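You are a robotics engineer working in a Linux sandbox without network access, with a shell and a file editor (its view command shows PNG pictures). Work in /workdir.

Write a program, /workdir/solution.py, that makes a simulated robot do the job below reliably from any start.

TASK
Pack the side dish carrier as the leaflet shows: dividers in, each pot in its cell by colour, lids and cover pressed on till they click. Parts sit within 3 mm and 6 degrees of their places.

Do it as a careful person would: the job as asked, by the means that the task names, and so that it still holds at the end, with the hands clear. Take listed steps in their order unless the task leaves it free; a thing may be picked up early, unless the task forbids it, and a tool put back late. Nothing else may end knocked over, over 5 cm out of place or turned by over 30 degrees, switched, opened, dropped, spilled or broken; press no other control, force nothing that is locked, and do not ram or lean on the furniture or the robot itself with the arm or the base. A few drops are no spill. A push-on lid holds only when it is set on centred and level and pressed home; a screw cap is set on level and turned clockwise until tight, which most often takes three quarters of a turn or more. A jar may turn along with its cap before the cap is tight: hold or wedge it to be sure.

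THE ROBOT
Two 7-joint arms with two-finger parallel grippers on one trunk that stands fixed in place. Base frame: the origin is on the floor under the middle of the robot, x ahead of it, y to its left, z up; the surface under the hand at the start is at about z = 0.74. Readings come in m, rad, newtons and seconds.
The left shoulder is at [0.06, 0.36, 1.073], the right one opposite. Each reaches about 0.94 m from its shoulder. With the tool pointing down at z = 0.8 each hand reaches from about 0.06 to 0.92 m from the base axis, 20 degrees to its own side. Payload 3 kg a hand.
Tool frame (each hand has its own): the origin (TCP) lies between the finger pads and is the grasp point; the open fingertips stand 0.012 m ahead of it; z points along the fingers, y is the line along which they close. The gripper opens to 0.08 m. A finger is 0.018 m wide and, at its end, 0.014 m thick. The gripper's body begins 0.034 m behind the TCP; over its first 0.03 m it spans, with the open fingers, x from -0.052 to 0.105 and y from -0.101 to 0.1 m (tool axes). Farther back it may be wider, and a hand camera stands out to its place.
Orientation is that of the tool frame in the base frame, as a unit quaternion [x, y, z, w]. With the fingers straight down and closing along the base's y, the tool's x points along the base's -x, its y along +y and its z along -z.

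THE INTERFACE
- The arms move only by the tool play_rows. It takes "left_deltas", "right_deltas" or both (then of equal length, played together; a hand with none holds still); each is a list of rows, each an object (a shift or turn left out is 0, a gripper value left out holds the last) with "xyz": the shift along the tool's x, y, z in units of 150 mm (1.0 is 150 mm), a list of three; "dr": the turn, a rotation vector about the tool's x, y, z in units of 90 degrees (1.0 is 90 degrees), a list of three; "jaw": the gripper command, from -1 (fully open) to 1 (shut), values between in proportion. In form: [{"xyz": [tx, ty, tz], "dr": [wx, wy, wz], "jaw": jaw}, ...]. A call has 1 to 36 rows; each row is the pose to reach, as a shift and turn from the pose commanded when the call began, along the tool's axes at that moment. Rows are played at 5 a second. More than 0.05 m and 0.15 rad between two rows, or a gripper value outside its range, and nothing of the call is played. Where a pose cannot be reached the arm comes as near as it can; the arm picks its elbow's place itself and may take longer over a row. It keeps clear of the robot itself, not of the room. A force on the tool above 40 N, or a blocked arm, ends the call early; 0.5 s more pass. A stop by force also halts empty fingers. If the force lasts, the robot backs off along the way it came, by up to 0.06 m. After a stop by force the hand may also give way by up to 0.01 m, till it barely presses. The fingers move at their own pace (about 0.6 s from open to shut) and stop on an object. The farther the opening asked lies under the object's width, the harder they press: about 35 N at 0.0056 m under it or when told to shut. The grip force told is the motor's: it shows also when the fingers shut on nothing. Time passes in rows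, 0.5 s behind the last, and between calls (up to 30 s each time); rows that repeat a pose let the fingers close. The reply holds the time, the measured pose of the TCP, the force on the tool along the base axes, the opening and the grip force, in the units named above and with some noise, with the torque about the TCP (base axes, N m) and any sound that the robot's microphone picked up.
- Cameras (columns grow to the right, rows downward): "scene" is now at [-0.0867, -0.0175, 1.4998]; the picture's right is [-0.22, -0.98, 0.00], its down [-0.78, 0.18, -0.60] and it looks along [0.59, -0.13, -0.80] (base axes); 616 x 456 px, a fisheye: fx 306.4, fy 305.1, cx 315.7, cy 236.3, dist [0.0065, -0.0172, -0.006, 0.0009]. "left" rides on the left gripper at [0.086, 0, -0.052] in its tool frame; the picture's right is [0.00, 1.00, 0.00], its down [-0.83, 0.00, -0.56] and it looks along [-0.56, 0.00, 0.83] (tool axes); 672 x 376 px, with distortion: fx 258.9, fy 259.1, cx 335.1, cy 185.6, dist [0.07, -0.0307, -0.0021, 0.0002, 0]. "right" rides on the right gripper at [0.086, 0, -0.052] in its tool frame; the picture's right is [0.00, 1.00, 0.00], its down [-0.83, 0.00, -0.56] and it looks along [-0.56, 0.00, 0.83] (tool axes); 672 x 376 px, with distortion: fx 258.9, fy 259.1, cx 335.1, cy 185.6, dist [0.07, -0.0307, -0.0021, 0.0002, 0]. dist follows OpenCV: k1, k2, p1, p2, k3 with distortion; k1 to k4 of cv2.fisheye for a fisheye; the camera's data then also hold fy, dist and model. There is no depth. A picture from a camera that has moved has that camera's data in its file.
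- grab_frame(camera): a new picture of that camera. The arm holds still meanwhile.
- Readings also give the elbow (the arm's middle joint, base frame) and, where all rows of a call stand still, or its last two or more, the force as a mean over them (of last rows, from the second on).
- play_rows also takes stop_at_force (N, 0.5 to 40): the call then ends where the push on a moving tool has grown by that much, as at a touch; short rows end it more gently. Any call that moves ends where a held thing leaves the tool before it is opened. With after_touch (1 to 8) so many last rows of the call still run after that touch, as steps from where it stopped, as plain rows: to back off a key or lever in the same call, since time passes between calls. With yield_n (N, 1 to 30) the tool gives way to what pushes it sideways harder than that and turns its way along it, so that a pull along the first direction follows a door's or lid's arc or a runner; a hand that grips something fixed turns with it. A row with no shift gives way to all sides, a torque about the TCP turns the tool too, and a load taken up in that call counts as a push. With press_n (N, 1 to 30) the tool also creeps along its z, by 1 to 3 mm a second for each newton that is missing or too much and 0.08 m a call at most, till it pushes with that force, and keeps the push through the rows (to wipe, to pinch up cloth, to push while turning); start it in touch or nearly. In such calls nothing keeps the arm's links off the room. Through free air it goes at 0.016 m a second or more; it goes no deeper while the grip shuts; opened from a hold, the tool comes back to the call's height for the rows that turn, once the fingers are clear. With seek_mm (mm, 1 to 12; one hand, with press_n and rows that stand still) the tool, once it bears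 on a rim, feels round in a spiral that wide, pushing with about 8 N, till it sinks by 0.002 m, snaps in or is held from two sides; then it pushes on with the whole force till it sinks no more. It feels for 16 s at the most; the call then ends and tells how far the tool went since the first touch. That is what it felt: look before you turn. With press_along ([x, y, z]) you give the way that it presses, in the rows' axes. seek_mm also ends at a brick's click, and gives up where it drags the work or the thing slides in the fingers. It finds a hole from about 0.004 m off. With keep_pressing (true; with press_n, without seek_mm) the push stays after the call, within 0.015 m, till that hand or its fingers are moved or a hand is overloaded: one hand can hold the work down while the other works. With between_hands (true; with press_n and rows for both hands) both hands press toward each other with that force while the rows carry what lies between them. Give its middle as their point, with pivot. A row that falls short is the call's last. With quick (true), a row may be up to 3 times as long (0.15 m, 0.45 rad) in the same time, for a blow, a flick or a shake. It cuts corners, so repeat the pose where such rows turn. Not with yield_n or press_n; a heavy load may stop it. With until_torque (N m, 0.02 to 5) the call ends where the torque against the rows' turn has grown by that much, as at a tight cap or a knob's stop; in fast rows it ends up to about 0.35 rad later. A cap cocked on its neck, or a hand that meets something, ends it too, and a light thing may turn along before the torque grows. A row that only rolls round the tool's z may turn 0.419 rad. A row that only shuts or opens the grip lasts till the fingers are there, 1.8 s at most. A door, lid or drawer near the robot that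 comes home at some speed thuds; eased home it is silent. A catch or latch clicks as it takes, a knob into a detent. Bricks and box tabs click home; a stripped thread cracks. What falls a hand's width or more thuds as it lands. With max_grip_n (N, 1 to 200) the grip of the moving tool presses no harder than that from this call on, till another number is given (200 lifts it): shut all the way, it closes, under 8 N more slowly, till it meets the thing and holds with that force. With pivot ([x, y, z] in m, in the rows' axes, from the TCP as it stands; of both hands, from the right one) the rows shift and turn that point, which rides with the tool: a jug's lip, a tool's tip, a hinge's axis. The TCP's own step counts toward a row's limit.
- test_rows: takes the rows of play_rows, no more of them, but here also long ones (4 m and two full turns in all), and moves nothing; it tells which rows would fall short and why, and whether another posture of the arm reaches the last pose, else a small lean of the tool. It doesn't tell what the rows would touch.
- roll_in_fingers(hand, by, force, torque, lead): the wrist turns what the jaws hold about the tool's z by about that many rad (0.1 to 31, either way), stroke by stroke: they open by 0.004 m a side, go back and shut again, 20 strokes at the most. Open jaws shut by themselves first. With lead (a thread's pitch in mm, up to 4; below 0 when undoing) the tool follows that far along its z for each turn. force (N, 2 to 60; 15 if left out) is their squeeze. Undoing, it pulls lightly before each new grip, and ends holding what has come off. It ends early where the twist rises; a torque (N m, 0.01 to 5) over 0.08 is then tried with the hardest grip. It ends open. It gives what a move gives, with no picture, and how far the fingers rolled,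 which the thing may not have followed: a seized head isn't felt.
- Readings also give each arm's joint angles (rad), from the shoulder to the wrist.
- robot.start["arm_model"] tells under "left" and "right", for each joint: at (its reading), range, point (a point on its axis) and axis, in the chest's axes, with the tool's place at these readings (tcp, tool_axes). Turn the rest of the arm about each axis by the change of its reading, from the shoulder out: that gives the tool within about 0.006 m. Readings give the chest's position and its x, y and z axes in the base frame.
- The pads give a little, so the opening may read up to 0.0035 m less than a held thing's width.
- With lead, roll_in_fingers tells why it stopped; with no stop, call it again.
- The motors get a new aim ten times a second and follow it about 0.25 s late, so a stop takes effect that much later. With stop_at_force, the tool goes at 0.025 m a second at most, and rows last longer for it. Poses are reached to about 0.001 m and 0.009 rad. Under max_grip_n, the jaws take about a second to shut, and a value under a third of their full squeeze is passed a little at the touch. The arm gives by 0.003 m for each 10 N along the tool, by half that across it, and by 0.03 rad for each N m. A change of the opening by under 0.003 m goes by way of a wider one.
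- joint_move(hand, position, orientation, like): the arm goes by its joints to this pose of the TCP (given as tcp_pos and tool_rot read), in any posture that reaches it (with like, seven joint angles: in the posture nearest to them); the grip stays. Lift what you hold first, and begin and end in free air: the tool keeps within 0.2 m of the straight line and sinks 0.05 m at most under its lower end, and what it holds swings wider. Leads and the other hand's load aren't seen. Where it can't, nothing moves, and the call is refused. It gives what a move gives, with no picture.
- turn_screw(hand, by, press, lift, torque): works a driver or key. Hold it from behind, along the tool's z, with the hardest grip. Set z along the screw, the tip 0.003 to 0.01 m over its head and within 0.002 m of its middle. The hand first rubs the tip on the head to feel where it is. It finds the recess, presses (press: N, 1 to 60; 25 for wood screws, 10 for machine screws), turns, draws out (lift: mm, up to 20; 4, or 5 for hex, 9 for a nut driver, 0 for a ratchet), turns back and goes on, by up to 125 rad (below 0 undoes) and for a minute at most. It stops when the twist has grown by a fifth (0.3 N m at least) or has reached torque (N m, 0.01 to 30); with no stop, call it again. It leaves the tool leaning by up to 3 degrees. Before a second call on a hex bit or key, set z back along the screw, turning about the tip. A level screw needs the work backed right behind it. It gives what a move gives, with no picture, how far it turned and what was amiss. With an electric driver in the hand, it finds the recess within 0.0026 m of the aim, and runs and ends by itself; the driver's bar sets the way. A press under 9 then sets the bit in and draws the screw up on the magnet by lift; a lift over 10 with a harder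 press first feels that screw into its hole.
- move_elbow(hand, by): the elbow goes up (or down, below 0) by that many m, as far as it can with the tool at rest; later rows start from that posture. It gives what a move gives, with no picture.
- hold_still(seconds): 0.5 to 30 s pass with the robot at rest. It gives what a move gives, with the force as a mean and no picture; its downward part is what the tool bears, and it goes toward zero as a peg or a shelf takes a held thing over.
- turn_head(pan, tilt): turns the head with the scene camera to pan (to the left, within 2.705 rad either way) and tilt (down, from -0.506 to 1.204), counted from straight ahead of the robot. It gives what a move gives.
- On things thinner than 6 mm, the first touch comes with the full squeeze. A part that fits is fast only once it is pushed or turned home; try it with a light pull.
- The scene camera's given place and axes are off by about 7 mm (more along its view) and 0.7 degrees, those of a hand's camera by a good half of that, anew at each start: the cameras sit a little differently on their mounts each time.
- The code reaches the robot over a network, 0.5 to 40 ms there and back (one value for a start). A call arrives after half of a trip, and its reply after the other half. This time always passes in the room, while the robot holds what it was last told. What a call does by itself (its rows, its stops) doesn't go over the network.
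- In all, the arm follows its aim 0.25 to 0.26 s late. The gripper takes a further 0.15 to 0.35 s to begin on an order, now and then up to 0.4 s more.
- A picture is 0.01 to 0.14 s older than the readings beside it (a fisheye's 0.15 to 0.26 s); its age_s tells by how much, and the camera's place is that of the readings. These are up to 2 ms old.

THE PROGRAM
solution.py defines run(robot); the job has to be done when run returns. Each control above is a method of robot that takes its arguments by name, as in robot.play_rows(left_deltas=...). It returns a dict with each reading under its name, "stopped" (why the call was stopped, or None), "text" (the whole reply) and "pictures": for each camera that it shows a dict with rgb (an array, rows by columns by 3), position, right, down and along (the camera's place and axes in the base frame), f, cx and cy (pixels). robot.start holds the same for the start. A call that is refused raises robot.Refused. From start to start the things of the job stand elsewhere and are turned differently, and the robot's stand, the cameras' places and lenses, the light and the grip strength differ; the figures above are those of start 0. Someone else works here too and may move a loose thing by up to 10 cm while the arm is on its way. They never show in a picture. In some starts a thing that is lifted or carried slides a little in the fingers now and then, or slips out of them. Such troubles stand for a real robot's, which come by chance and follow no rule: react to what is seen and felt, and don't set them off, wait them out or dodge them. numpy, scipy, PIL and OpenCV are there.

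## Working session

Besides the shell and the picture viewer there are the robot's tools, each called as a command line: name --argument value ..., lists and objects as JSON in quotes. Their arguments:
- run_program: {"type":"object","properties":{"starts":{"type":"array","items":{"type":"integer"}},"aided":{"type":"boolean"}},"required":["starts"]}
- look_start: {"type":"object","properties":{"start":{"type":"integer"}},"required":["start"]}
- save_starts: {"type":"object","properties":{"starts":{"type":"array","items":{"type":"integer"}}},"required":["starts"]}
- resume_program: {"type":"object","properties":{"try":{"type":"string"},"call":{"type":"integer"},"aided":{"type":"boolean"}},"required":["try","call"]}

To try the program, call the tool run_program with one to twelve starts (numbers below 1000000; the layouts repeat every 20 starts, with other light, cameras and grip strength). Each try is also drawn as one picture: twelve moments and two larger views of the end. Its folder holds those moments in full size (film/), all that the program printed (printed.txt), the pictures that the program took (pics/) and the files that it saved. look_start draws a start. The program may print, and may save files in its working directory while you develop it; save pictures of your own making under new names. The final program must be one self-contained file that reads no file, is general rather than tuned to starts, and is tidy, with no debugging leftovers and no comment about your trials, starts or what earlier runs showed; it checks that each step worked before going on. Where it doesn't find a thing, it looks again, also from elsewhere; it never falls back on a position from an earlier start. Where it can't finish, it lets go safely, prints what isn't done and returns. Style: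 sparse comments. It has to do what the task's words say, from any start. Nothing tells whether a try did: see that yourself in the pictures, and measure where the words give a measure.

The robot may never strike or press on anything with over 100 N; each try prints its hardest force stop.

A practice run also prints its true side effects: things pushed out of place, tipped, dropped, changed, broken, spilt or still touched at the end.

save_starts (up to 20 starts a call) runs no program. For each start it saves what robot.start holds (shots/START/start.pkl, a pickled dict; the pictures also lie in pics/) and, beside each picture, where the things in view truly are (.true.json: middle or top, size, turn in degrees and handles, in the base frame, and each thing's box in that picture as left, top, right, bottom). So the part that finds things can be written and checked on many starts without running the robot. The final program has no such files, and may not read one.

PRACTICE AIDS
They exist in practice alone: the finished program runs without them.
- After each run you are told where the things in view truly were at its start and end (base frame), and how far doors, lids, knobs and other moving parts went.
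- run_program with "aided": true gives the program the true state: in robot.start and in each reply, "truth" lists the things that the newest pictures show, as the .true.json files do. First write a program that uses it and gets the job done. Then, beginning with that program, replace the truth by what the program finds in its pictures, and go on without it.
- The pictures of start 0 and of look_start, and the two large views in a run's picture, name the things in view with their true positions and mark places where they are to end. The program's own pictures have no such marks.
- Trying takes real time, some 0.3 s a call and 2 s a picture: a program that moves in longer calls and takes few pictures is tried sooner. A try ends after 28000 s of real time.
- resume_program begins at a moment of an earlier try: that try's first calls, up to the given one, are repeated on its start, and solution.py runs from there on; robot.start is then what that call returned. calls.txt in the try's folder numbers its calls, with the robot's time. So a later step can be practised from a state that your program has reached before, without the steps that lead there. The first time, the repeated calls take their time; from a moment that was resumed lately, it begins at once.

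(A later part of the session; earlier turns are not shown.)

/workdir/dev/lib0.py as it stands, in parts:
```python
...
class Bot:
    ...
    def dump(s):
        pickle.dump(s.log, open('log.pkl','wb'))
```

View /workdir/dev/m.png

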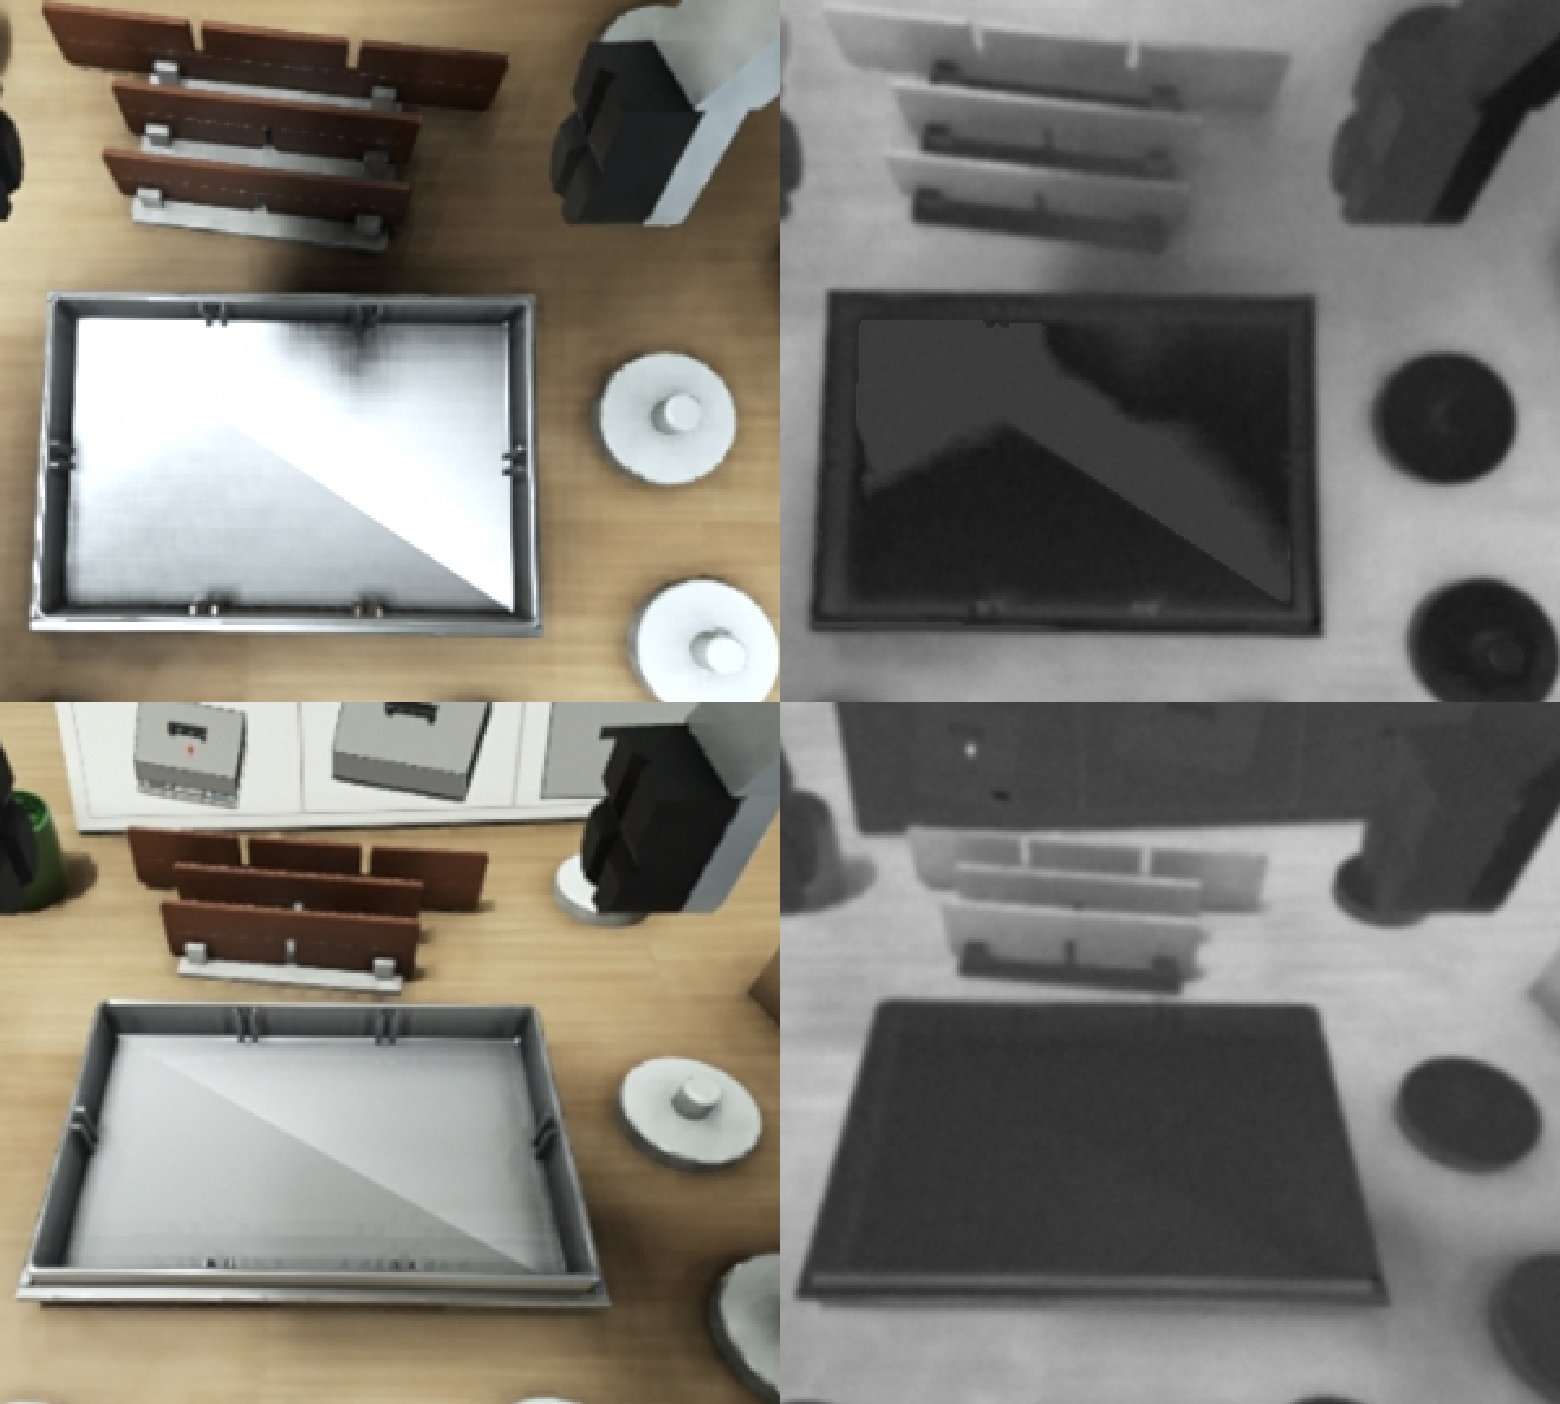

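```bash
cd /workdir; cat > dev/shape.py <<'E'
import pickle,numpy as np,cv2,sys,json
from scipy.spatial.transform import Rotation as Rot
from scipy.ndimage import map_coordinates
np.set_printoptions(suppress=True,linewidth=200,precision=2)
def rz(a): return Rot.from_rotvec([0,0,a]).as_matrix()
class V:
    def __init__(s,h,p):
        s.h=h;s.p=p;s.C=np.array([p['right'],p['down'],p['along']]).T
        im=p['rgb'].astype(np.float32); px=im[::3,::3].reshape(-1,3); px=px[(px.min(1)>70)&(px.max(1)<245)]
        g=np.ones(3)
        for t in (.16,.08,.05):
            q=px/g; ok=np.ptp(q,axis=1)/q.max(1)<t; g=np.median(px[ok]/px[ok].mean(1,keepdims=True),0)
        im=im/g.astype(np.float32); R,G,B=cv2.split(im)
        w=(R-B>0.2*R)&(R-B<0.55*R)&(R>G)&(G>B)&(R>60); k=np.median(((R-G)/(G-B+1e-3))[w])
        s.ch={'warm':R-B,'dim':-B,'pale':-((R-G)-k*(G-B)),'light':G}
        s.im=im
    def pose(s,q):
        m=np.array([q[f'{s.h}{i}'] for i in range(6)])/1000
        return s.p['position']+s.C@m[:3], s.C@Rot.from_rotvec(m[3:]).as_matrix()
    def proj(s,P,q):
        c,C=s.pose(q);X=(P-c)@C;z=np.maximum(X[:,2],1e-3);x=X[:,0]/z;y=X[:,1]/z;r=np.minimum(x*x+y*y,2.6)
        k1,k2,p1,p2,k3=s.p['dist'];g=1+k1*r+k2*r*r+k3*r**3
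        return np.c_[s.p['f']*(x*g+2*p1*x*y+p2*(r+2*x*x))+s.p['cx'],s.p['fy']*(y*g+p1*(r+2*y*y)+2*p2*x*y)+s.p['cy']]
def line(a,b,out,n,e=0.06):
    a,b=np.array(a,float),np.array(b,float);t=np.linspace(e,1-e,n)[:,None]
    return a+(b-a)*t,np.tile((b-a)/np.linalg.norm(b-a),(n,1)),np.tile(np.array(out,float),(n,1))
def arc(r,z,a0,a1,n):
    a=np.linspace(a0,a1,n);D=np.c_[np.cos(a),np.sin(a),0*a]
    return D*r+[0,0,z],np.c_[-np.sin(a),np.cos(a),0*a],D
def cat(L): return [np.vstack(x) for x in zip(*L)]
def side(k,a,b,z,n=30):
    Q=rz(k*np.pi/2); a,b=(a,b) if k%2==0 else (b,a)
    return [x@Q.T for x in line([a,-b,z],[a,b,z],[1,0,0],n)]
def pan(q,c):
    L=[]
    for k in range(4):
        u=(rz(k*np.pi/2).T@c)[0]; h=(q['pa'],q['pb'])[k%2]
        fl=(h-u)/(c[2]-q['fz'])>(h-q['rin']-u)/(c[2]-q['rz'])
        L.append(side(k,q['pa'],q['pb'],q['fz']) if fl else side(k,q['pa']-q['rin'],q['pb']-q['rin'],q['rz']))
    return cat(L)+['warm']
def lid(q,c): return list(arc(q['lr'],q['lz'],0,6.1,30))+['dim']
def cover(q,c): return cat([side(k,q['ca'],q['cb'],q['cz']) for k in range(4) if (rz(k*np.pi/2).T@c)[0]<(100,66)[k%2]])+['warm']
def handle(q,c): return cat([side(k,q['ha'],q['hb'],q['hz'],(4,16)[k%2]) for k in range(4) if (rz(k*np.pi/2).T@c)[0]<(30,0)[k%2]])+['light']
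def pot(q,c):
    a=np.arctan2(c[1],c[0]);d=np.hypot(c[0],c[1]);r0,r1,h=q['p0'],q['p1'],q['ph']
    b=np.arccos(min(1,(r0+(r1-r0)*c[2]/h)/d))
    L=[arc(r1,h,a+b+.1,a+2*np.pi-b-.1,24),arc(r0,q['pz'],a-b+.1,a+b-.1,12)]
    for s in (-1,1):
        u=np.array([np.cos(a+s*b),np.sin(a+s*b),0]); L.append(line(u*r0,u*r1+[0,0,h],u,8,0.12))
    return cat(L)+['rgb']
def div(n):
    def f(q,c):
        l=q['dl'+n];s=-np.sign(c[1]);t=q['dt']
        L=[line([-l,s*t,q['dz']],[l,s*t,q['dz']],[0,s,0],30)] if n=='l' else []
        for e in (-1,1):
            y=s*t if e*c[0]>l else -s*t
            L.append(line([e*l,y,5],[e*l,y,q['dz']],[e,0,0],8,0.15))
        return cat(L)+['pale']
    return f
def world(v,o,q):
    name,f=o;t=np.array([q[name+'x'],q[name+'y'],q['table']]);R=rz(q.get(name+'a',0)/1000)
    P,T,D,ch=f(q,R.T@(v.p['position']*1000-t))
    return (P@R.T+t)/1000,T@R.T,D@R.T,ch
def measure(v,o,q,w):
    P,T,D,ch=world(v,o,q);u=v.proj(P,q);t=v.proj(P+T*1e-4,q)-u;t/=np.linalg.norm(t,axis=1,keepdims=True)+1e-12
    n=np.c_[t[:,1],-t[:,0]];n*=np.sign(((v.proj(P+D*1e-4,q)-u)*n).sum(1))[:,None]
    s=np.arange(-w-1,w+1.01,.25);X=u[:,None,None]+n[:,None,None]*s[None,:,None,None]+t[:,None,None]*np.array([-1,0,1])[None,None,:,None]
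    def prof(c):
        p=cv2.remap(c,X[...,0].reshape(len(u),-1).astype(np.float32),X[...,1].reshape(len(u),-1).astype(np.float32),cv2.INTER_CUBIC).reshape(len(u),len(s),3).mean(2)
        return p[:,8:]-p[:,:-8]
    g=prof(v.ch[ch]) if ch!='rgb' else np.sqrt(sum(prof(c)**2 for c in (v.ch['warm']*2,v.ch['pale']*2,v.ch['light'])))
    i=np.clip(g.argmax(1),1,g.shape[1]-2);k=np.arange(len(u));a,b,c=g[k,i-1],g[k,i],g[k,i+1]
    d=s[4:-4][i]+.25*np.clip(.5*(a-c)/np.minimum(a-2*b+c,-1e-6),-1,1)
    ok=(b>8)&(b>=a)&(b>=c)&(u[:,0]>6)&(u[:,0]<665)&(u[:,1]>6)&((u[:,1]<265)|((abs(u[:,0]-335)<90)&(u[:,1]<368)&v.open))&((P-v.p['position'])@v.C[:,2]>0.03)&(np.linalg.norm(P-v.p['position'],axis=1)<0.45)
    return u+n*d[:,None],n,ok
def fit(views,objs,q,free,ws=(6,4,2.5,1.5,1.5)):
    for w in ws:
        M=[(v,o,*measure(v,o,q,w)) for v in views for o in objs];M=[m for m in M if m[4].sum()>3]
        def res1(m,q): v,o,e,n,ok=m; return ((v.proj(world(v,o,q)[0],q)-e)*n).sum(1)[ok]
        class Spy(dict):
            def __getitem__(s,k): used.add(k); return dict.__getitem__(s,k)
            def get(s,k,d): used.add(k); return dict.get(s,k,d)
        rs=[];Js=[]
        for m in M:
            used=set();r=res1(m,Spy(q));J=np.zeros((len(r),len(free)))
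            for j,k in enumerate(free):
                if k in used:
                    try: J[:,j]=(res1(m,{**q,k:q[k]+.001})-r)/.001
                    except ValueError: pass
            rs.append(r);Js.append(J)
        r=np.concatenate(rs);J=np.vstack(Js);dx=np.zeros(len(free))
        for it in range(10):
            W=1/(1+((r+J@dx)/(w/4))**2);H=J.T@(J*W[:,None])+np.eye(len(free))*1e-3;dx=-np.linalg.solve(H,J.T@(W*r))
        for k,d in zip(free,dx): q[k]+=d
        print(w,len(r),np.median(abs(r+J@dx)))
    sd=np.sqrt(np.diag(np.linalg.inv(H)))*.3
    print(' '.join(f'{k}={q[k]:.2f}({s:.2f})' for k,s in zip(free,sd)))
    return M,rs
def draw(v,objs,q,sc=2):
    im=cv2.resize(v.p['rgb'][...,::-1],None,fx=sc,fy=sc,interpolation=cv2.INTER_CUBIC)
    for o in objs:
        for u in v.proj(world(v,o,q)[0],q):
            if abs(u).max()<2000: cv2.circle(im,tuple(np.round(((u+.5)*sc-.5)*16).astype(int)),14,(0,0,255),-1,cv2.LINE_AA,4)
    return im[::-1,::-1]
def load():
    L=pickle.load(open('runs/004_start0/log.pkl','rb'))[:29]
    L3=pickle.load(open('runs/003_start0/log.pkl','rb'))
    views=[V(h,p) for h,p,r in L]+[V(h,p) for r in L3[7:] for h,p in r['pictures'].items()]
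    for i,v in enumerate(views): v.open=i not in (9,10,11)
    return views
if __name__=='__main__':
    views=load()
    shape=dict(table=740,pa=108.5,pb=74.5,fz=17,rin=4.5,rz=26,lr=29,lz=9,ca=108.5,cb=74.5,cz=60,ha=36,hb=7,hz=84,p0=24,p1=26,ph=46,pz=0,dll=99.5,dls=65.5,dt=1.5,dz=39)
    q=dict(shape)
    for h,m in (('right',[-1.2,-1,3.5,0,2,1.5]),('left',[0,-4.5,1,0,-2.5,-4.5])): q.update({f'{h}{i}':m[i] for i in range(6)})
    objs=[]
    for i,t in enumerate(json.load(open('shots/0/pics/000_scene.true.json'))['things']):
        n=t['name'][:3]+str(i)+'_';q[n+'x'],q[n+'y']=np.array(t['centre'][:2])*1000
        if 'pot' not in t['name']: q[n+'a']=np.radians(t['yaw'])*1000
        objs.append((n,pan if i==0 else div('l') if i==1 else div('s') if i<4 else pot if i<10 else lid))
    q0=dict(q)
    free=[k for k in q if k not in ('ca','cb','cz','ha','hb','hz','table','dt')]
    fit(views,objs,q,free,(3,2,1.5,1.5))
    print({k:round(float(q[k]-q0[k]),1) for k in q if '_' in k})
    pickle.dump(q,open('dev/q.pkl','wb'))
E
time python3 dev/shape.py
```

```text
3 8753 0.2670281480244827
2 9031 0.25642752501816846
1.5 8885 0.24412756973858915
1.5 8871 0.24232622500570897
pa=108.23(0.01) pb=74.30(0.01) fz=14.82(0.03) rin=5.21(0.04) rz=24.75(0.05) lr=29.11(0.01) lz=8.08(0.02) p0=22.89(0.02) p1=25.80(0.01) ph=44.03(0.03) pz=0.17(0.04) dll=98.73(0.05) dls=65.10(0.11) dz=38.15(0.04) right0=-1.00(0.02) right1=-1.13(0.03) right2=3.24(0.02) right3=-0.74(0.07) right4=1.95(0.07) right5=1.41(0.05) left0=-0.20(0.04) left1=-5.42(0.04) left2=1.66(0.03) left3=-2.16(0.13) left4=-1.94(0.12) left5=-4.84(0.07) car0_x=493.57(0.01) car0_y=-118.90(0.01) car0_a=-1579.80(0.14) lon1_x=671.53(0.04) lon1_y=-112.28(0.05) lon1_a=-1687.43(0.42) sho2_x=612.17(0.09) sho2_y=-105.02(0.11) sho2_a=-1690.07(1.49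) sho3_x=640.87(0.24) sho3_y=-108.57(0.32) sho3_a=-1678.35(2.36) kim4_x=426.53(0.03) kim4_y=187.72(0.03) spi5_x=680.84(0.03) spi5_y=51.10(0.03) pic6_x=580.25(0.05) pic6_y=286.21(0.05) bla7_x=404.06(0.02) bla7_y=75.58(0.02) bea8_x=613.81(0.04) bea8_y=171.56(0.04) sea9_x=553.64(0.02) sea9_y=85.28(0.02) pot10_x=356.87(0.03) pot10_y=-20.23(0.03) pot11_x=349.36(0.02) pot11_y=-111.26(0.02) pot12_x=358.76(0.02) pot12_y=-199.58(0.02) pot13_x=413.43(0.02) pot13_y=-297.33(0.02) pot14_x=513.50(0.02) pot14_y=-286.32(0.02) pot15_x=677.36(0.03) pot15_y=-288.47(0.03)
{'car0_x': 0.6, 'car0_y': 0.1, 'car0_a': 8.5, 'lon1_x': 0.5, 'lon1_y': 0.7, 'lon1_a': 5.5, 'sho2_x': 1.2, 'sho2_y': 1.0, 'sho2_a': 2.9, 'sho3_x': -0.1, 'sho3_y': 0.4, 'sho3_a': 14.6, 'kim4_x': 0.5, 'kim4_y': 0.7, 'spi5_x': -0.2, 'spi5_y': 0.1, 'pic6_x': 0.3, 'pic6_y': 0.2, 'bla7_x': 0.1, 'bla7_y': 0.6, 'bea8_x': -0.2, 'bea8_y': -0.4, 'sea9_x': 0.6, 'sea9_y': 0.3, 'pot10_x': 0.9, 'pot10_y': 0.8, 'pot11_x': 0.4, 'pot11_y': 0.7, 'pot12_x': 0.8, 'pot12_y': 0.4, 'pot13_x': 0.4, 'pot13_y': 0.7, 'pot14_x': 0.5, 'pot14_y': 0.7, 'pot15_x': 0.4, 'pot15_y': 0.5}
real	0m4.611s
user	0m4.799s
sys	0m0.378s
```

```bash
cd /workdir; cat > dev/a2.py <<'E'
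import pickle,numpy as np
from scipy.spatial.transform import Rotation as Rot
np.set_printoptions(suppress=True,linewidth=200,precision=2)
C0=np.array([[0,1,0],[-0.8271,0,-0.5621],[-0.5621,0,0.8271]]).T
A=[]
for s in range(20):
    st=pickle.load(open(f'shots/{s}/start.pkl','rb'))
    for h in ('left','right'):
        m=st['arm_model'][h];R=np.array(m['tool_axes']).T;p=st['pictures'][h];C=np.array([p['right'],p['down'],p['along']]).T
        t=np.array(st[h+'_tcp_pos'])
        A.append(np.r_[(p['position']-t)*1000,Rot.from_matrix(C@C0.T@R.T).as_rotvec()*1000,(np.array(m['tcp'])+[0,0,1.073]-t)*1000,Rot.from_matrix(R@np.diag([-1,1,-1.])).as_rotvec()*1000,p['f'],p['fy'],p['cx'],p['cy'],p['dist'][:2]*100])
A=np.array(A);print(A[:6]);print(A.mean(0));print(A.std(0))
L=pickle.load(open('runs/004_start0/log.pkl','rb'))
for hh in ('left','right'):
    M=[];y=[];y2=[]
    for h,p,r in L:
        if h!=hh: continue
        C=np.array([p['right'],p['down'],p['along']]).T;R=C@C0.T
        M.append(np.c_[R,np.eye(3)]);y.append((p['position']-r[h+'_tcp_pos'])*1000)
        y2.append(Rot.from_matrix(R@Rot.from_quat(r[h+'_tool_rot']).as_matrix().T).as_rotvec()*1000)
    M=np.vstack(M)
    for y in (y,y2):
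        y=np.concatenate(y);x=np.linalg.lstsq(M,y)[0];print(hh,x,(M@x-y).std())
E
python3 dev/a2.py
```

```text
[[-86.1    0.6   52.4    0.79  -0.18  -0.19   0.     0.1    0.     0.     0.1    0.1  258.9  259.1  335.1  185.6    7.    -3.07]
 [-85.6    0.1   50.8    0.56   0.1   -0.19   0.1   -0.1   -0.1    0.    -0.1    0.   258.9  259.1  335.1  185.6    7.    -3.07]
 [-86.6   -0.5   52.6   -2.06   0.68  -0.04   0.    -0.2    0.    -0.    -0.1    0.4  258.9  259.1  335.1  185.6    7.    -3.07]
 [-87.3   -0.3   50.6   -1.44   0.26  -0.2   -0.3   -0.1   -0.2    0.     0.1    0.4  258.9  259.1  335.1  185.6    7.    -3.07]
 [-86.     0.6   52.5   -1.39  -0.84   0.38   0.1    0.2   -0.     0.    -0.1   -0.1  258.9  259.1  335.1  185.6    7.    -3.07]
 [-85.6    0.4   50.6   -1.11  -0.54   0.54   0.     0.1   -0.     0.    -0.1    0.   258.9  259.1  335.1  185.6    7.    -3.07]]
[-86.2   -0.07  51.64   0.26  -0.14   0.53  -0.    -0.14   0.02   0.01   0.02   0.24 258.9  259.1  335.1  185.6    7.    -3.07]
[0.47 0.51 0.9  1.02 0.87 0.71 0.11 0.18 0.09 0.08 0.12 0.25 0.   0.   0.   0.   0.   0.  ]
left [ 86.37   0.17 -51.92   0.25   0.2    0.51] 0.12649583975479076
left [ 0.07  0.32 -0.88  0.18 -0.65 -0.58] 0.6225147284777505
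right [ 86.3    0.   -52.01   0.63   0.21  -1.1 ] 0.1601866531367177
right [-0.1   0.3  -0.5   0.98 -0.08 -0.55] 0.703783423640762
```

```bash
cd /workdir; python3 - <<'E'
import re
s=open('dev/shape.py').read()
s=s.replace("""s.h=h;s.p=p;s.C=np.array([p['right'],p['down'],p['along']]).T
""","""s.h=h;s.p=p=dict(p);s.C=np.array([p['right'],p['down'],p['along']]).T
        p0=ST['pictures'][h];R=np.array(ST['arm_model'][h]['tool_axes']).T
        B=np.array([p0['right'],p0['down'],p0['along']]).T@C0.T@R.T
        s.C=Rot.from_matrix(B.T@s.C).as_matrix();p['position']=p['position']-(p0['position']-ST[h+'_tcp_pos']-R@[0.0863,0,-0.052])
""").replace("class V:","ST=pickle.load(open('shots/0/start.pkl','rb'));C0=np.array([[0,1,0],[-0.8271,0,-0.5621],[-0.5621,0,0.8271]]).T\nclass V:")
s=s.replace("""    pickle.dump(q,open('dev/q.pkl','wb'))""","""    pickle.dump(q,open('dev/q.pkl','wb'))
    def tri(obs):
        A=0;b=0
        for i,u,v in obs:
            w=views[i];c,C=w.pose(q);p=w.p
            n=cv2.undistortPointsIter(np.array([[[671.-u,375.-v]]]),np.array([[p['f'],0,p['cx']],[0,p['fy'],p['cy']],[0,0,1]]),p['dist'],None,None,(3,50,1e-9))[0,0]
            d=C@np.r_[n,1];d/=np.linalg.norm(d);M=np.eye(3)-np.outer(d,d);A=A+M;b=b+M@c
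        return np.linalg.solve(A,b)*1000
    cs=[tri([(13,433,296),(14,518,353),(15,255,400)][:2]+[(17,460,343),(16,148,235)]),tri([(13,252,152),(14,233,158),(15,341,117),(18,227,248)]),tri([(13,371,116),(15,439,197),(16,422,254),(18,283,144)]),tri([(13,307,337),(17,156,319),(18,524,294)])]
    print(cs)
    print('handle',tri([(13,341,222),(16,298,161),(18,373,177)]))
    print('leaflet',tri([(13,296,50),(14,298,93),(15,420,136),(18,163,197)]),tri([(17,380,0+1),(17,380,1)][:1]+[(16,672,110)]))
""")
open('dev/shape.py','w').write(s)
E
time python3 dev/shape.py
```

```text
3 8952 0.25018633093760523
2 9018 0.24100525809299683
1.5 8885 0.23330605385097608
1.5 8871 0.2318667183579311
pa=108.26(0.01) pb=74.33(0.01) fz=15.86(0.03) rin=5.29(0.04) rz=25.84(0.05) lr=29.11(0.01) lz=9.14(0.02) p0=22.88(0.02) p1=25.82(0.01) ph=44.79(0.03) pz=1.05(0.04) dll=98.65(0.05) dls=65.34(0.10) dz=39.18(0.04) right0=-1.17(0.02) right1=-1.17(0.03) right2=3.47(0.02) right3=-0.91(0.07) right4=2.02(0.07) right5=1.76(0.05) left0=-0.25(0.04) left1=-4.45(0.04) left2=0.35(0.03) left3=0.02(0.12) left4=-1.31(0.12) left5=-4.51(0.07) car0_x=493.03(0.01) car0_y=-119.27(0.01) car0_a=-1579.91(0.14) lon1_x=670.97(0.04) lon1_y=-112.62(0.05) lon1_a=-1687.42(0.41) sho2_x=611.90(0.10) sho2_y=-105.83(0.11) sho2_a=-1684.41(1.68) sho3_x=644.87(1.51) sho3_y=-113.51(1.77) sho3_a=-1698.83(9.23) kim4_x=426.07(0.03) kim4_y=187.30(0.03) spi5_x=680.36(0.04) spi5_y=50.66(0.03) pic6_x=579.65(0.05) pic6_y=285.37(0.05) bla7_x=403.53(0.02) bla7_y=75.06(0.02) bea8_x=613.47(0.04) bea8_y=170.97(0.04) sea9_x=553.18(0.02) sea9_y=84.86(0.02) pot10_x=356.45(0.03) pot10_y=-20.68(0.03) pot11_x=348.90(0.02) pot11_y=-111.63(0.02) pot12_x=358.22(0.02) pot12_y=-199.93(0.02) pot13_x=412.86(0.02) pot13_y=-297.67(0.02) pot14_x=512.94(0.02) pot14_y=-286.68(0.02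) pot15_x=676.77(0.03) pot15_y=-288.80(0.03)
{'car0_x': 0.0, 'car0_y': -0.3, 'car0_a': 8.3, 'lon1_x': -0.0, 'lon1_y': 0.4, 'lon1_a': 5.6, 'sho2_x': 0.9, 'sho2_y': 0.2, 'sho2_a': 8.6, 'sho3_x': 3.9, 'sho3_y': -4.5, 'sho3_a': -5.9, 'kim4_x': 0.1, 'kim4_y': 0.3, 'spi5_x': -0.6, 'spi5_y': -0.3, 'pic6_x': -0.4, 'pic6_y': -0.6, 'bla7_x': -0.5, 'bla7_y': 0.1, 'bea8_x': -0.5, 'bea8_y': -1.0, 'sea9_x': 0.2, 'sea9_y': -0.1, 'pot10_x': 0.5, 'pot10_y': 0.3, 'pot11_x': -0.1, 'pot11_y': 0.4, 'pot12_x': 0.2, 'pot12_y': 0.1, 'pot13_x': -0.1, 'pot13_y': 0.3, 'pot14_x': -0.1, 'pot14_y': 0.3, 'pot15_x': -0.2, 'pot15_y': 0.2}
[array([ 436.91, -547.68,  795.41]), array([ 594.46, -345.6 ,  795.71]), array([ 638.54, -482.59,  798.76]), array([ 393.2 , -411.26,  796.41])]
handle [ 515.82 -446.4   824.69]
leaflet [ 717.03 -384.3   770.01] [ 710.04 -442.09  936.57]
real	0m4.881s
user	0m5.145s
sys	0m0.400s
```

```bash
cd /workdir; cat > dev/shape2.py <<'E'
from shape import *
views=load();q=pickle.load(open('dev/q.pkl','rb'))
q.update(cov_x=515.8,cov_y=-446.8,cov_a=314,ca=106.5,cb=72.5,cz=56.5,han_x=515.8,han_y=-446.8,han_a=314,ha=35,hb=6.5,hz=84)
objs=[('cov_',cover),('han_',handle)]
fit([views[i] for i in (0,13,14,15,16,17,18)],objs,q,'cov_x cov_y cov_a ca cb cz han_x han_y han_a ha hb hz'.split(),(5,3,2,1.5))
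pickle.dump(q,open('dev/q2.pkl','wb'))
def ortho(v,o,ex,ey,w,h,res):
    X,Y=np.meshgrid(np.arange(-w,w,res),np.arange(h,-h,-res));P=(np.array(o)+X.reshape(-1,1)*ex+Y.reshape(-1,1)*ey)/1000
    u=v.proj(P,q).astype(np.float32).reshape(*X.shape,2)
    im=cv2.remap(v.p['rgb'][...,::-1],u,None,cv2.INTER_CUBIC); im=(255*(im/255)**.7).astype(np.uint8)
    for x in range(-int(w),int(w)):
        cv2.line(im,(int((x+w)/res),0),(int((x+w)/res),14 if x%10==0 else 8 if x%5==0 else 3),(0,0,255) if x else (0,255,0),1)
    for y in range(-int(h),int(h)):
        cv2.line(im,(0,int((h-y)/res)),(14 if y%10==0 else 8 if y%5==0 else 3,int((h-y)/res)),(0,0,255) if y else (0,255,0),1)
    return im
R=rz(q['car0_a']/1000);c=np.array([q['car0_x'],q['car0_y'],740]);Z=np.array([0,0,1.])
a=ortho(views[31],c+R@[0,60.5,15],R[:,0],Z,55,20,0.08)
R1=rz(q['lon1_a']/1000)
b=ortho(views[31],np.r_[q['sho2_x'],q['sho2_y'],760]+R1@[0,-2.3,0],R1[:,0],Z,55,23,0.08)
R2=rz(q['cov_a']/1000)
d=ortho(views[16],np.r_[q['cov_x'],q['cov_y'],810]+R2@[0,-6,0],R2[:,0],Z,55,20,0.08)
e=ortho(views[20],np.r_[q['pot13_x'],q['pot13_y'],750],rz(-1.57+0.15)[:,0],Z,55,18,0.08)
cv2.imwrite('dev/m.png',np.vstack([a,b,d,e]))
E
PYTHONPATH=dev python3 dev/shape2.py
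```

```text
Traceback (most recent call last):
  File "/workdir/dev/shape2.py", line 1, in <module>
    from shape import *
  File "/workdir/dev/shape.py", line 1, in <module>
    import pickle,numpy as np,cv2,sys,json
ModuleNotFoundError: No module named 'cv2'
```

View /workdir/dev/m.png

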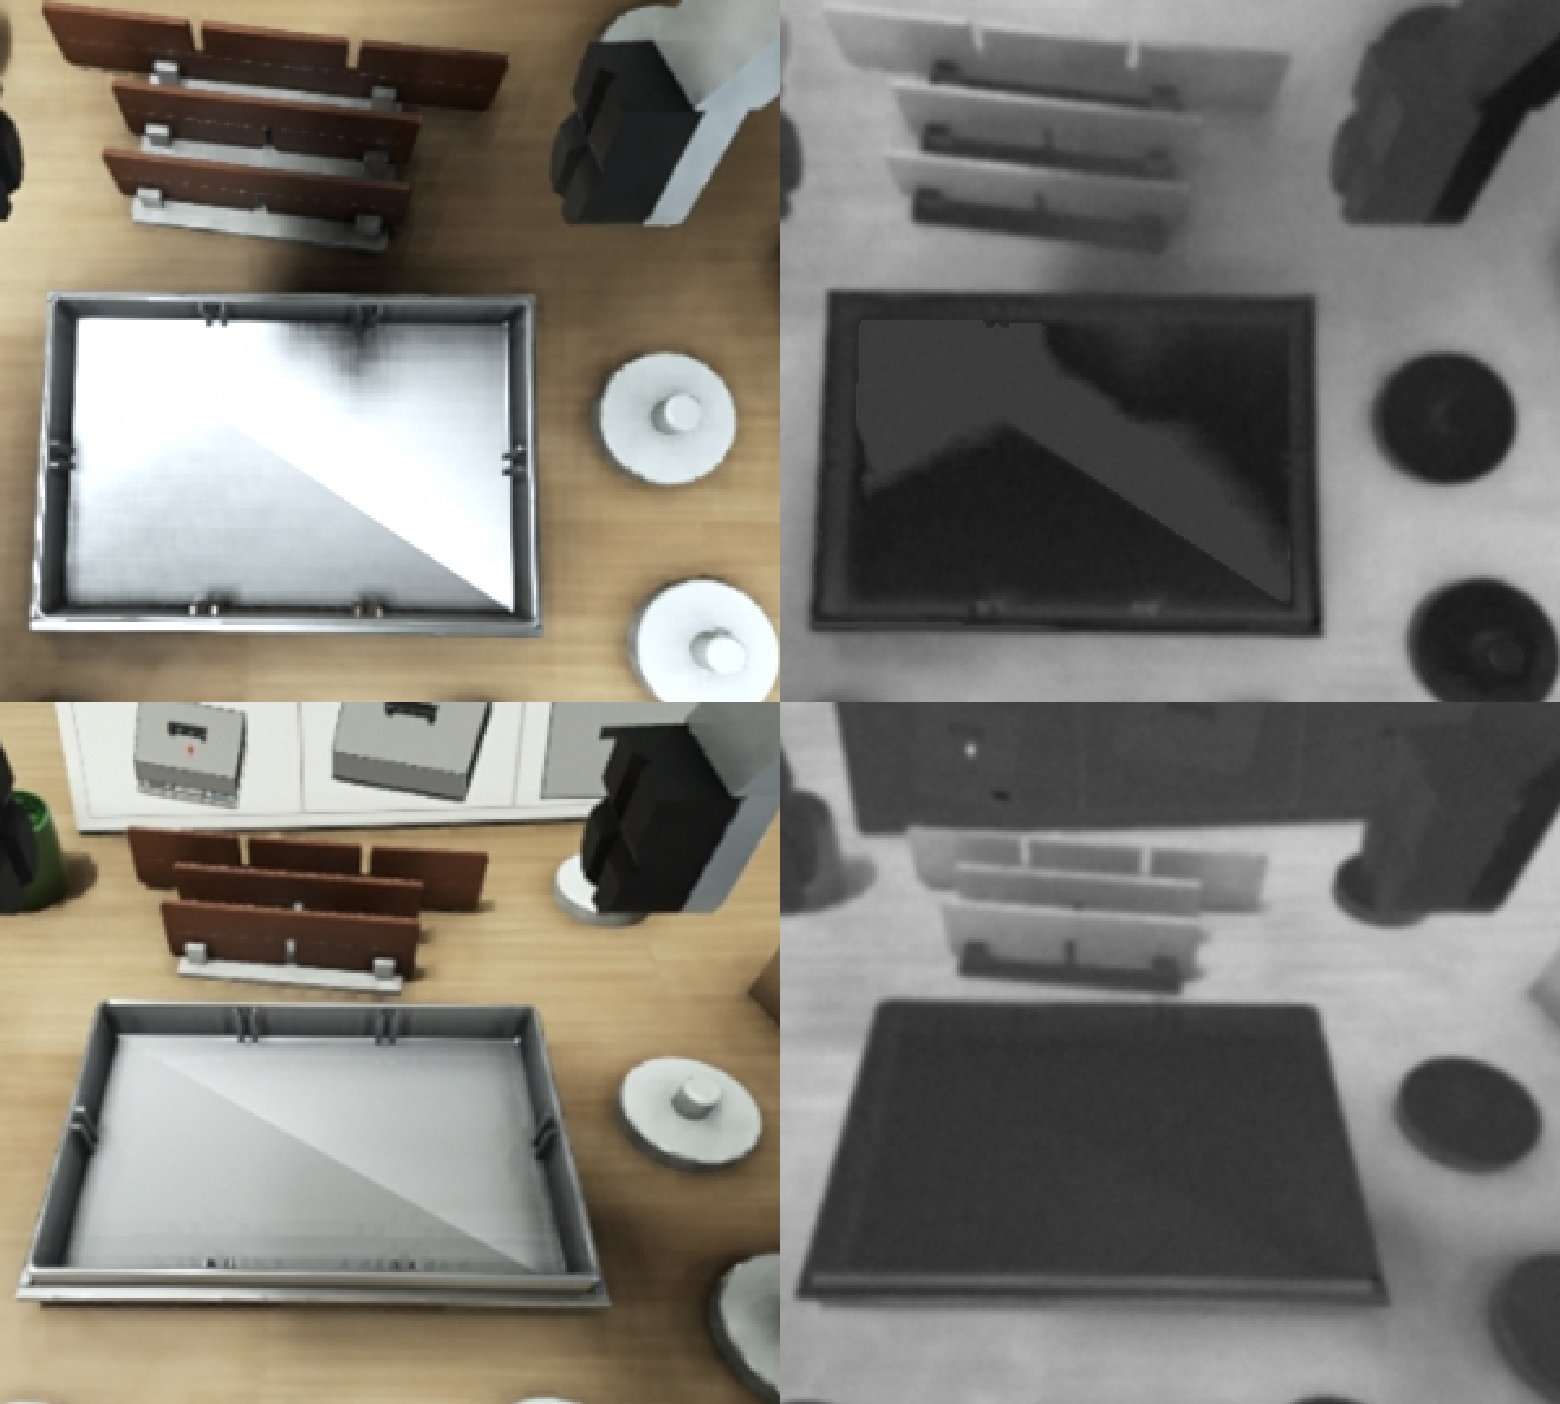

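```bash
cd /workdir; rm dev/m.png; python3 dev/shape2.py
```

```text
5 689 0.15064049209471064
3 692 0.14624571762647198
2 693 0.14840321891444827
1.5 692 0.13696972250907147
cov_x=516.30(0.02) cov_y=-446.22(0.02) cov_a=311.02(0.30) ca=107.55(0.03) cb=73.68(0.03) cz=57.05(0.04) han_x=516.11(0.06) han_y=-446.36(0.04) han_a=312.26(1.51) ha=39.28(0.07) hb=6.58(0.05) hz=82.35(0.08)
```

View /workdir/dev/m.png

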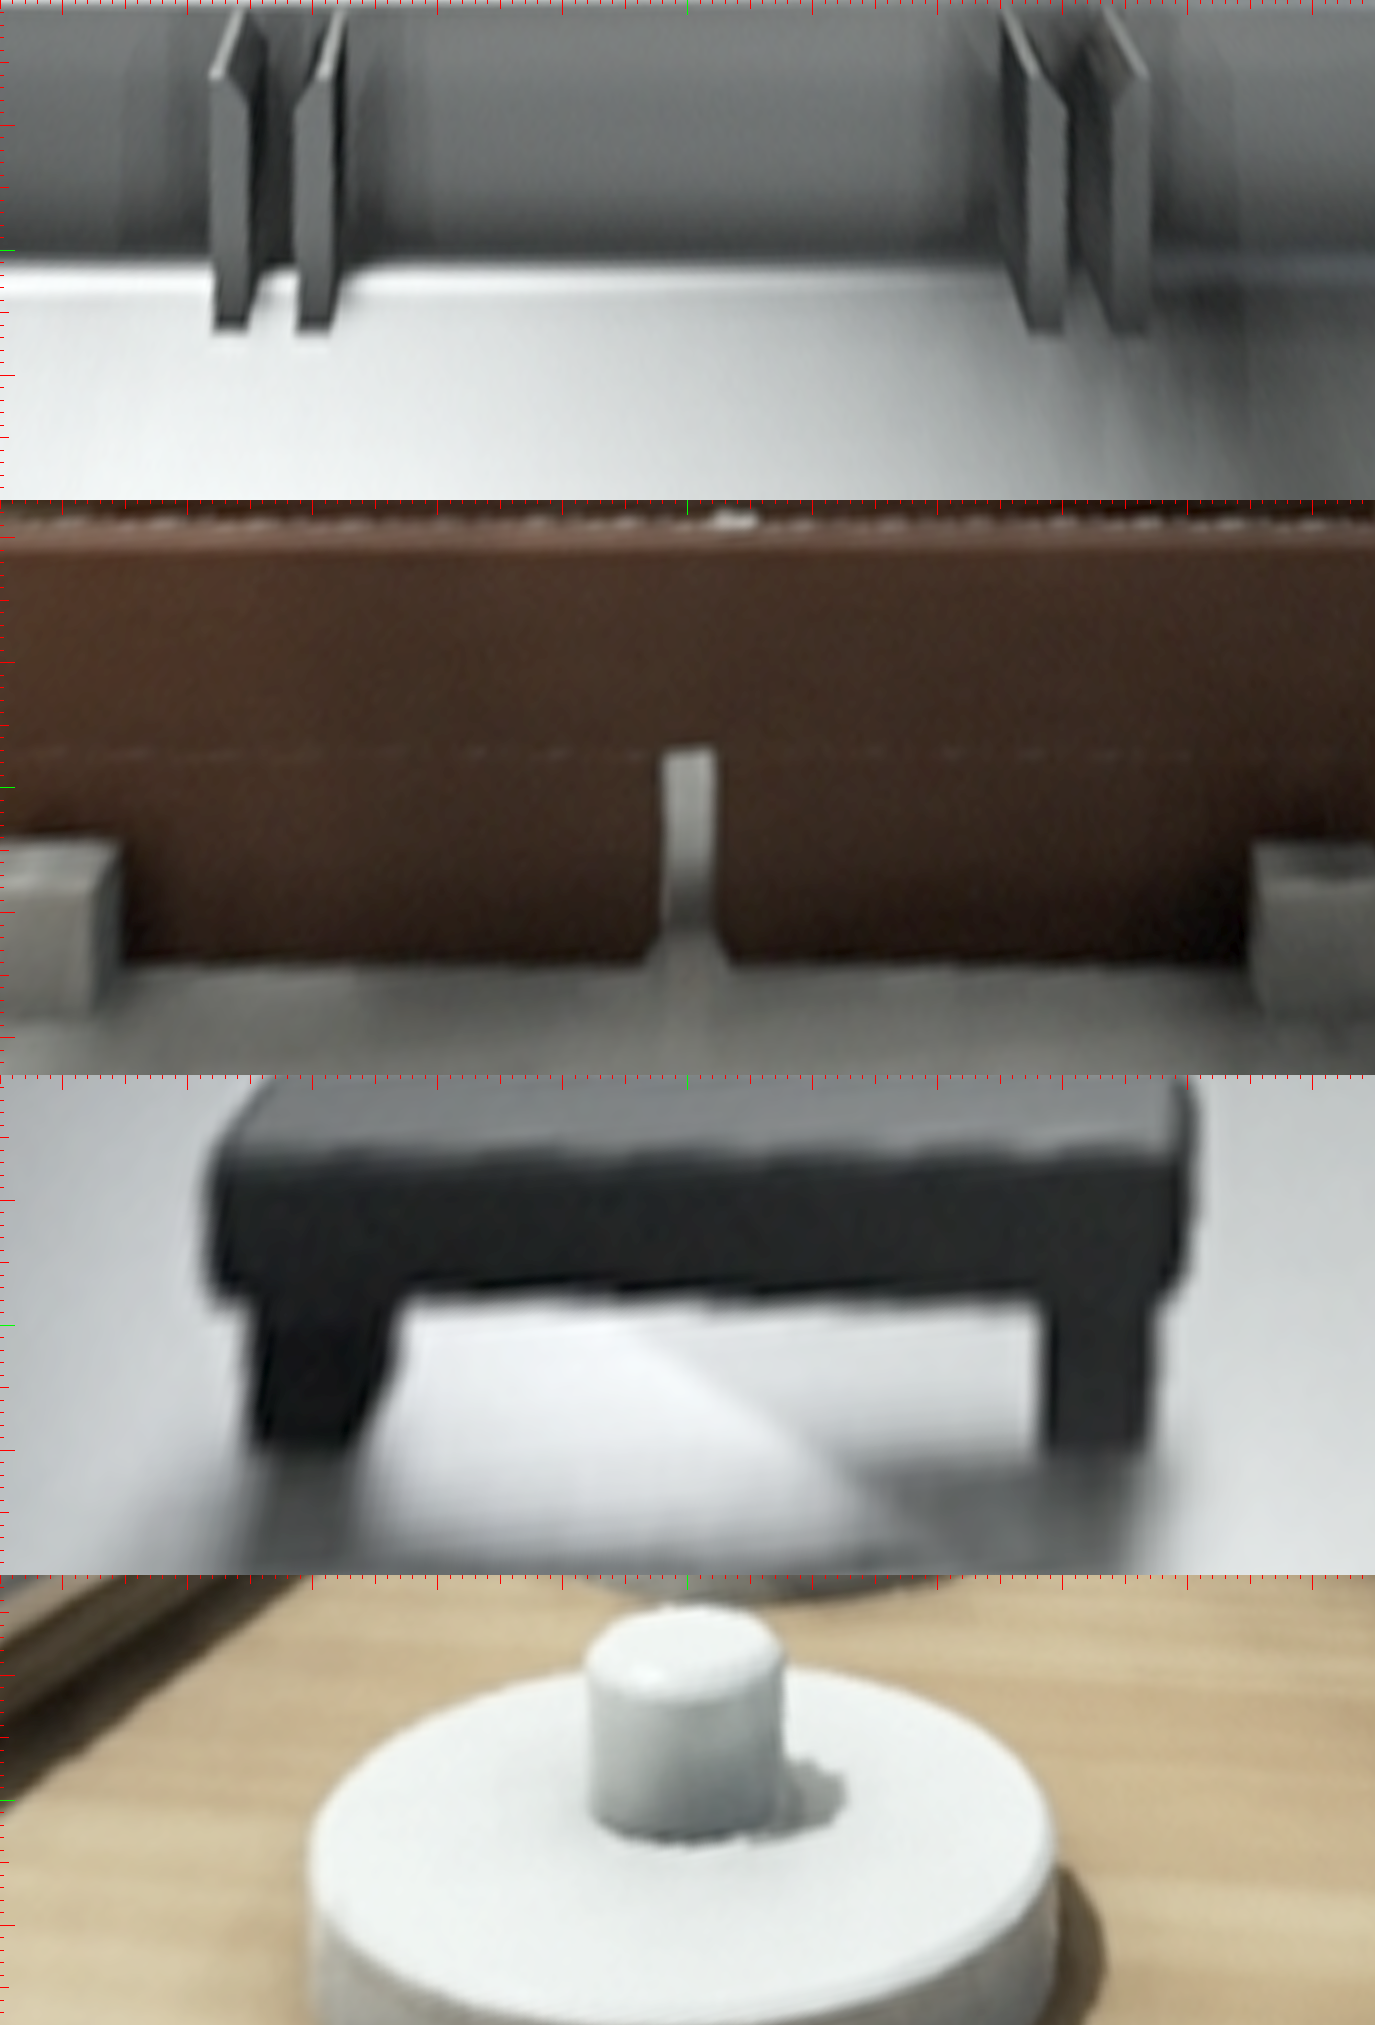

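```bash
cd /workdir; cat > dev/lib1.py <<'E'
import numpy as np, cv2, pickle, json
from scipy.spatial.transform import Rotation as Rot
np.set_printoptions(suppress=True,linewidth=200)
DOWN = np.diag([-1.0, 1.0, -1.0]); UP=np.array([0,0,1.])
def rz(a): return Rot.from_rotvec([0, 0, a]).as_matrix()
def ry(a): return Rot.from_rotvec([0, a, 0]).as_matrix()
def down(yaw=0.0, pitch=0.0): return rz(yaw) @ ry(-pitch) @ DOWN
class Bot:
    def __init__(s, robot):
        s.r = robot; s.last = robot.start; s.log=[]; s.keys=set(robot.start); s.f=open('trace.txt','w')
    def pose(s, h):
        return np.array(s.last[h+'_tcp_pos']), Rot.from_quat(s.last[h+'_tool_rot']).as_matrix()
    def show(s,h,tag,p,R):
        q,Q = s.pose(h)
        print(h[0], tag, 'z',q[2], 'e', np.round((q-p)*1000,1), np.round(Rot.from_matrix(Q@R.T).as_rotvec()*1000).astype(int), 'F', s.last[h+'_wrist_force'], 'w', s.last[h+'_gripper_width'],s.last[h+'_grip_force'], s.last['stopped'] or '', {k:v for k,v in s.last.items() if k not in s.keys and 'allow' not in k} or '',file=s.f,flush=True)
    def move(s, h, p, R, step=0.04, width=None, hold=0, tag='move', **kw):
        p0, R0 = s.pose(h)
        d = R0.T @ (np.array(p)-p0); w = Rot.from_matrix(R0.T @ R).as_rotvec()
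        n = int(max(1, np.ceil(np.linalg.norm(d)/step), np.ceil(np.linalg.norm(w)/0.13)))
        rows = [{'xyz': list(d*i/n/0.15), 'dr': list(w*i/n/(np.pi/2))} for i in list(range(1, n+1))+[n]*hold]
        if width is not None: rows[0]['jaw']=1-width/0.04
        s.last = s.r.play_rows(**{h+'_deltas': rows}, **kw)
        if tag: s.show(h,tag,p,R)
    def shift(s,h,d,ref,**kw):
        p,R=s.pose(h); tag=kw.pop('tag','shift'); s.move(h,p+d,R,tag=None,**kw); s.show(h,tag,*ref)
    def settle(s,h,p,R,n=2):
        for i in range(n): s.move(h,p,R,tag=' settle')
    def grab(s,h,tag=''):
        r = s.r.grab_frame(camera=h)
        s.log.append((h,r['pictures'][h],{k:v for k,v in s.last.items() if k!='pictures'},tag))
    def dump(s): pickle.dump(s.log, open('log.pkl','wb'))
    def pick(s,h,p,R,w,z=0.86,**kw):
        p=np.array(p); print('PICK',file=s.f)
        s.move(h,[p[0],p[1],z],R,width=w,tag=None); s.move(h,p+UP*0.025,R,step=.02,tag=None); s.settle(h,p+UP*0.025,R,1)
        s.shift(h,[0,0,p[2]-s.pose(h)[0][2]],(p,R),step=0.005,stop_at_force=8); s.settle(h,p,R,1)
        s.shift(h,0*UP,(p,R),width=0,hold=2,tag='shut',**kw); s.grab(h,'grip')
        s.shift(h,UP*(z-p[2]),(p,R),step=0.015,hold=3,tag='lift')
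    def place(s,h,p,R,above,w,press=None,z=0.86):
        p=np.array(p); print('PLACE',file=s.f)
        s.move(h,[p[0],p[1],z],R,step=0.03,tag=None); s.move(h,p+UP*above,R,step=.015); s.settle(h,p+UP*above,R,3); s.grab(h,'held')
        s.shift(h,-UP*(above+0.008),(p,R),step=0.004,stop_at_force=5,tag='down')
        if press:
            s.shift(h,0*UP,(p,R),hold=10,press_n=press,tag='press'); print(s.last['text'][-300:],file=s.f) if 0 else 0
        s.grab(h,'seated')
        s.shift(h,0*UP,(p,R),width=w,hold=1,tag='open')
        s.move(h,[p[0],p[1],z],R,step=0.02,tag=None); s.grab(h,'after')
E
cat > dev/e3.py <<'E'
def run(robot):
    b = Bot(robot)
    try:
        b.move('left',[0.45,0.35,1.0],down())
        a=-1.57991; c=np.array([0.49303,-0.11927,0.74]); P=rz(a)
        b.pick('right',[0.67097,-0.11262,0.777],down(-1.6874+np.pi),0.014)
        b.place('right',c+[0,0,0.036],down(a+np.pi),0.03,0.012)
        b.pick('right',[0.6114,-0.1056,0.777],down(-1.6874+np.pi),0.014)
        b.place('right',c+P@[-0.034,0,0.036],down(a+np.pi/2),0.04,0.012)
        b.pick('right',[0.6412,-0.1091,0.777],down(-1.6874+np.pi),0.014)
        b.place('right',c+P@[0.034,0,0.036],down(a+np.pi/2),0.04,0.012)
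        b.move('right',[0.52,-0.119,0.92],down(0,-0.55),width=0.08);b.grab('right','top')
        b.move('right',[0.45,-0.4,0.95],down())
        b.pick('left',[0.42607,0.1873,0.7875],down(-0.78),0.08,max_grip_n=20)
        b.place('left',c+P@[-0.068,0.034,0.0515],down(a+np.pi/4),0.04,0.06)
        b.pick('left',[0.68036,0.05066,0.7875],down(-0.3),0.08)
        b.place('left',c+P@[0,0.034,0.0515],down(a+np.pi/4),0.04,0.06)
        b.move('left',[0.45,0.35,1.0],down())
        b.pick('right',[0.35822,-0.19993,0.7635],down(0),0.04)
        b.place('right',c+P@[-0.068,0.034,0.066],down(0.3),0.015,0.03,press=15)
        print(b.last['text'])
        b.pick('right',[0.3489,-0.11163,0.7635],down(0.3),0.04)
        b.place('right',c+P@[0,0.034,0.066],down(0.3),0.015,0.03,press=28)
        b.pick('right',[0.5163,-0.44622,0.816],down(0.311),0.04,z=0.91)
        b.place('right',c+[0,0,0.092],down(a+np.pi),0.018,0.04,press=28,z=0.91)
    finally:
        b.dump()
E
cat dev/lib1.py dev/e3.py > solution.py
```

```text
(no output)
```

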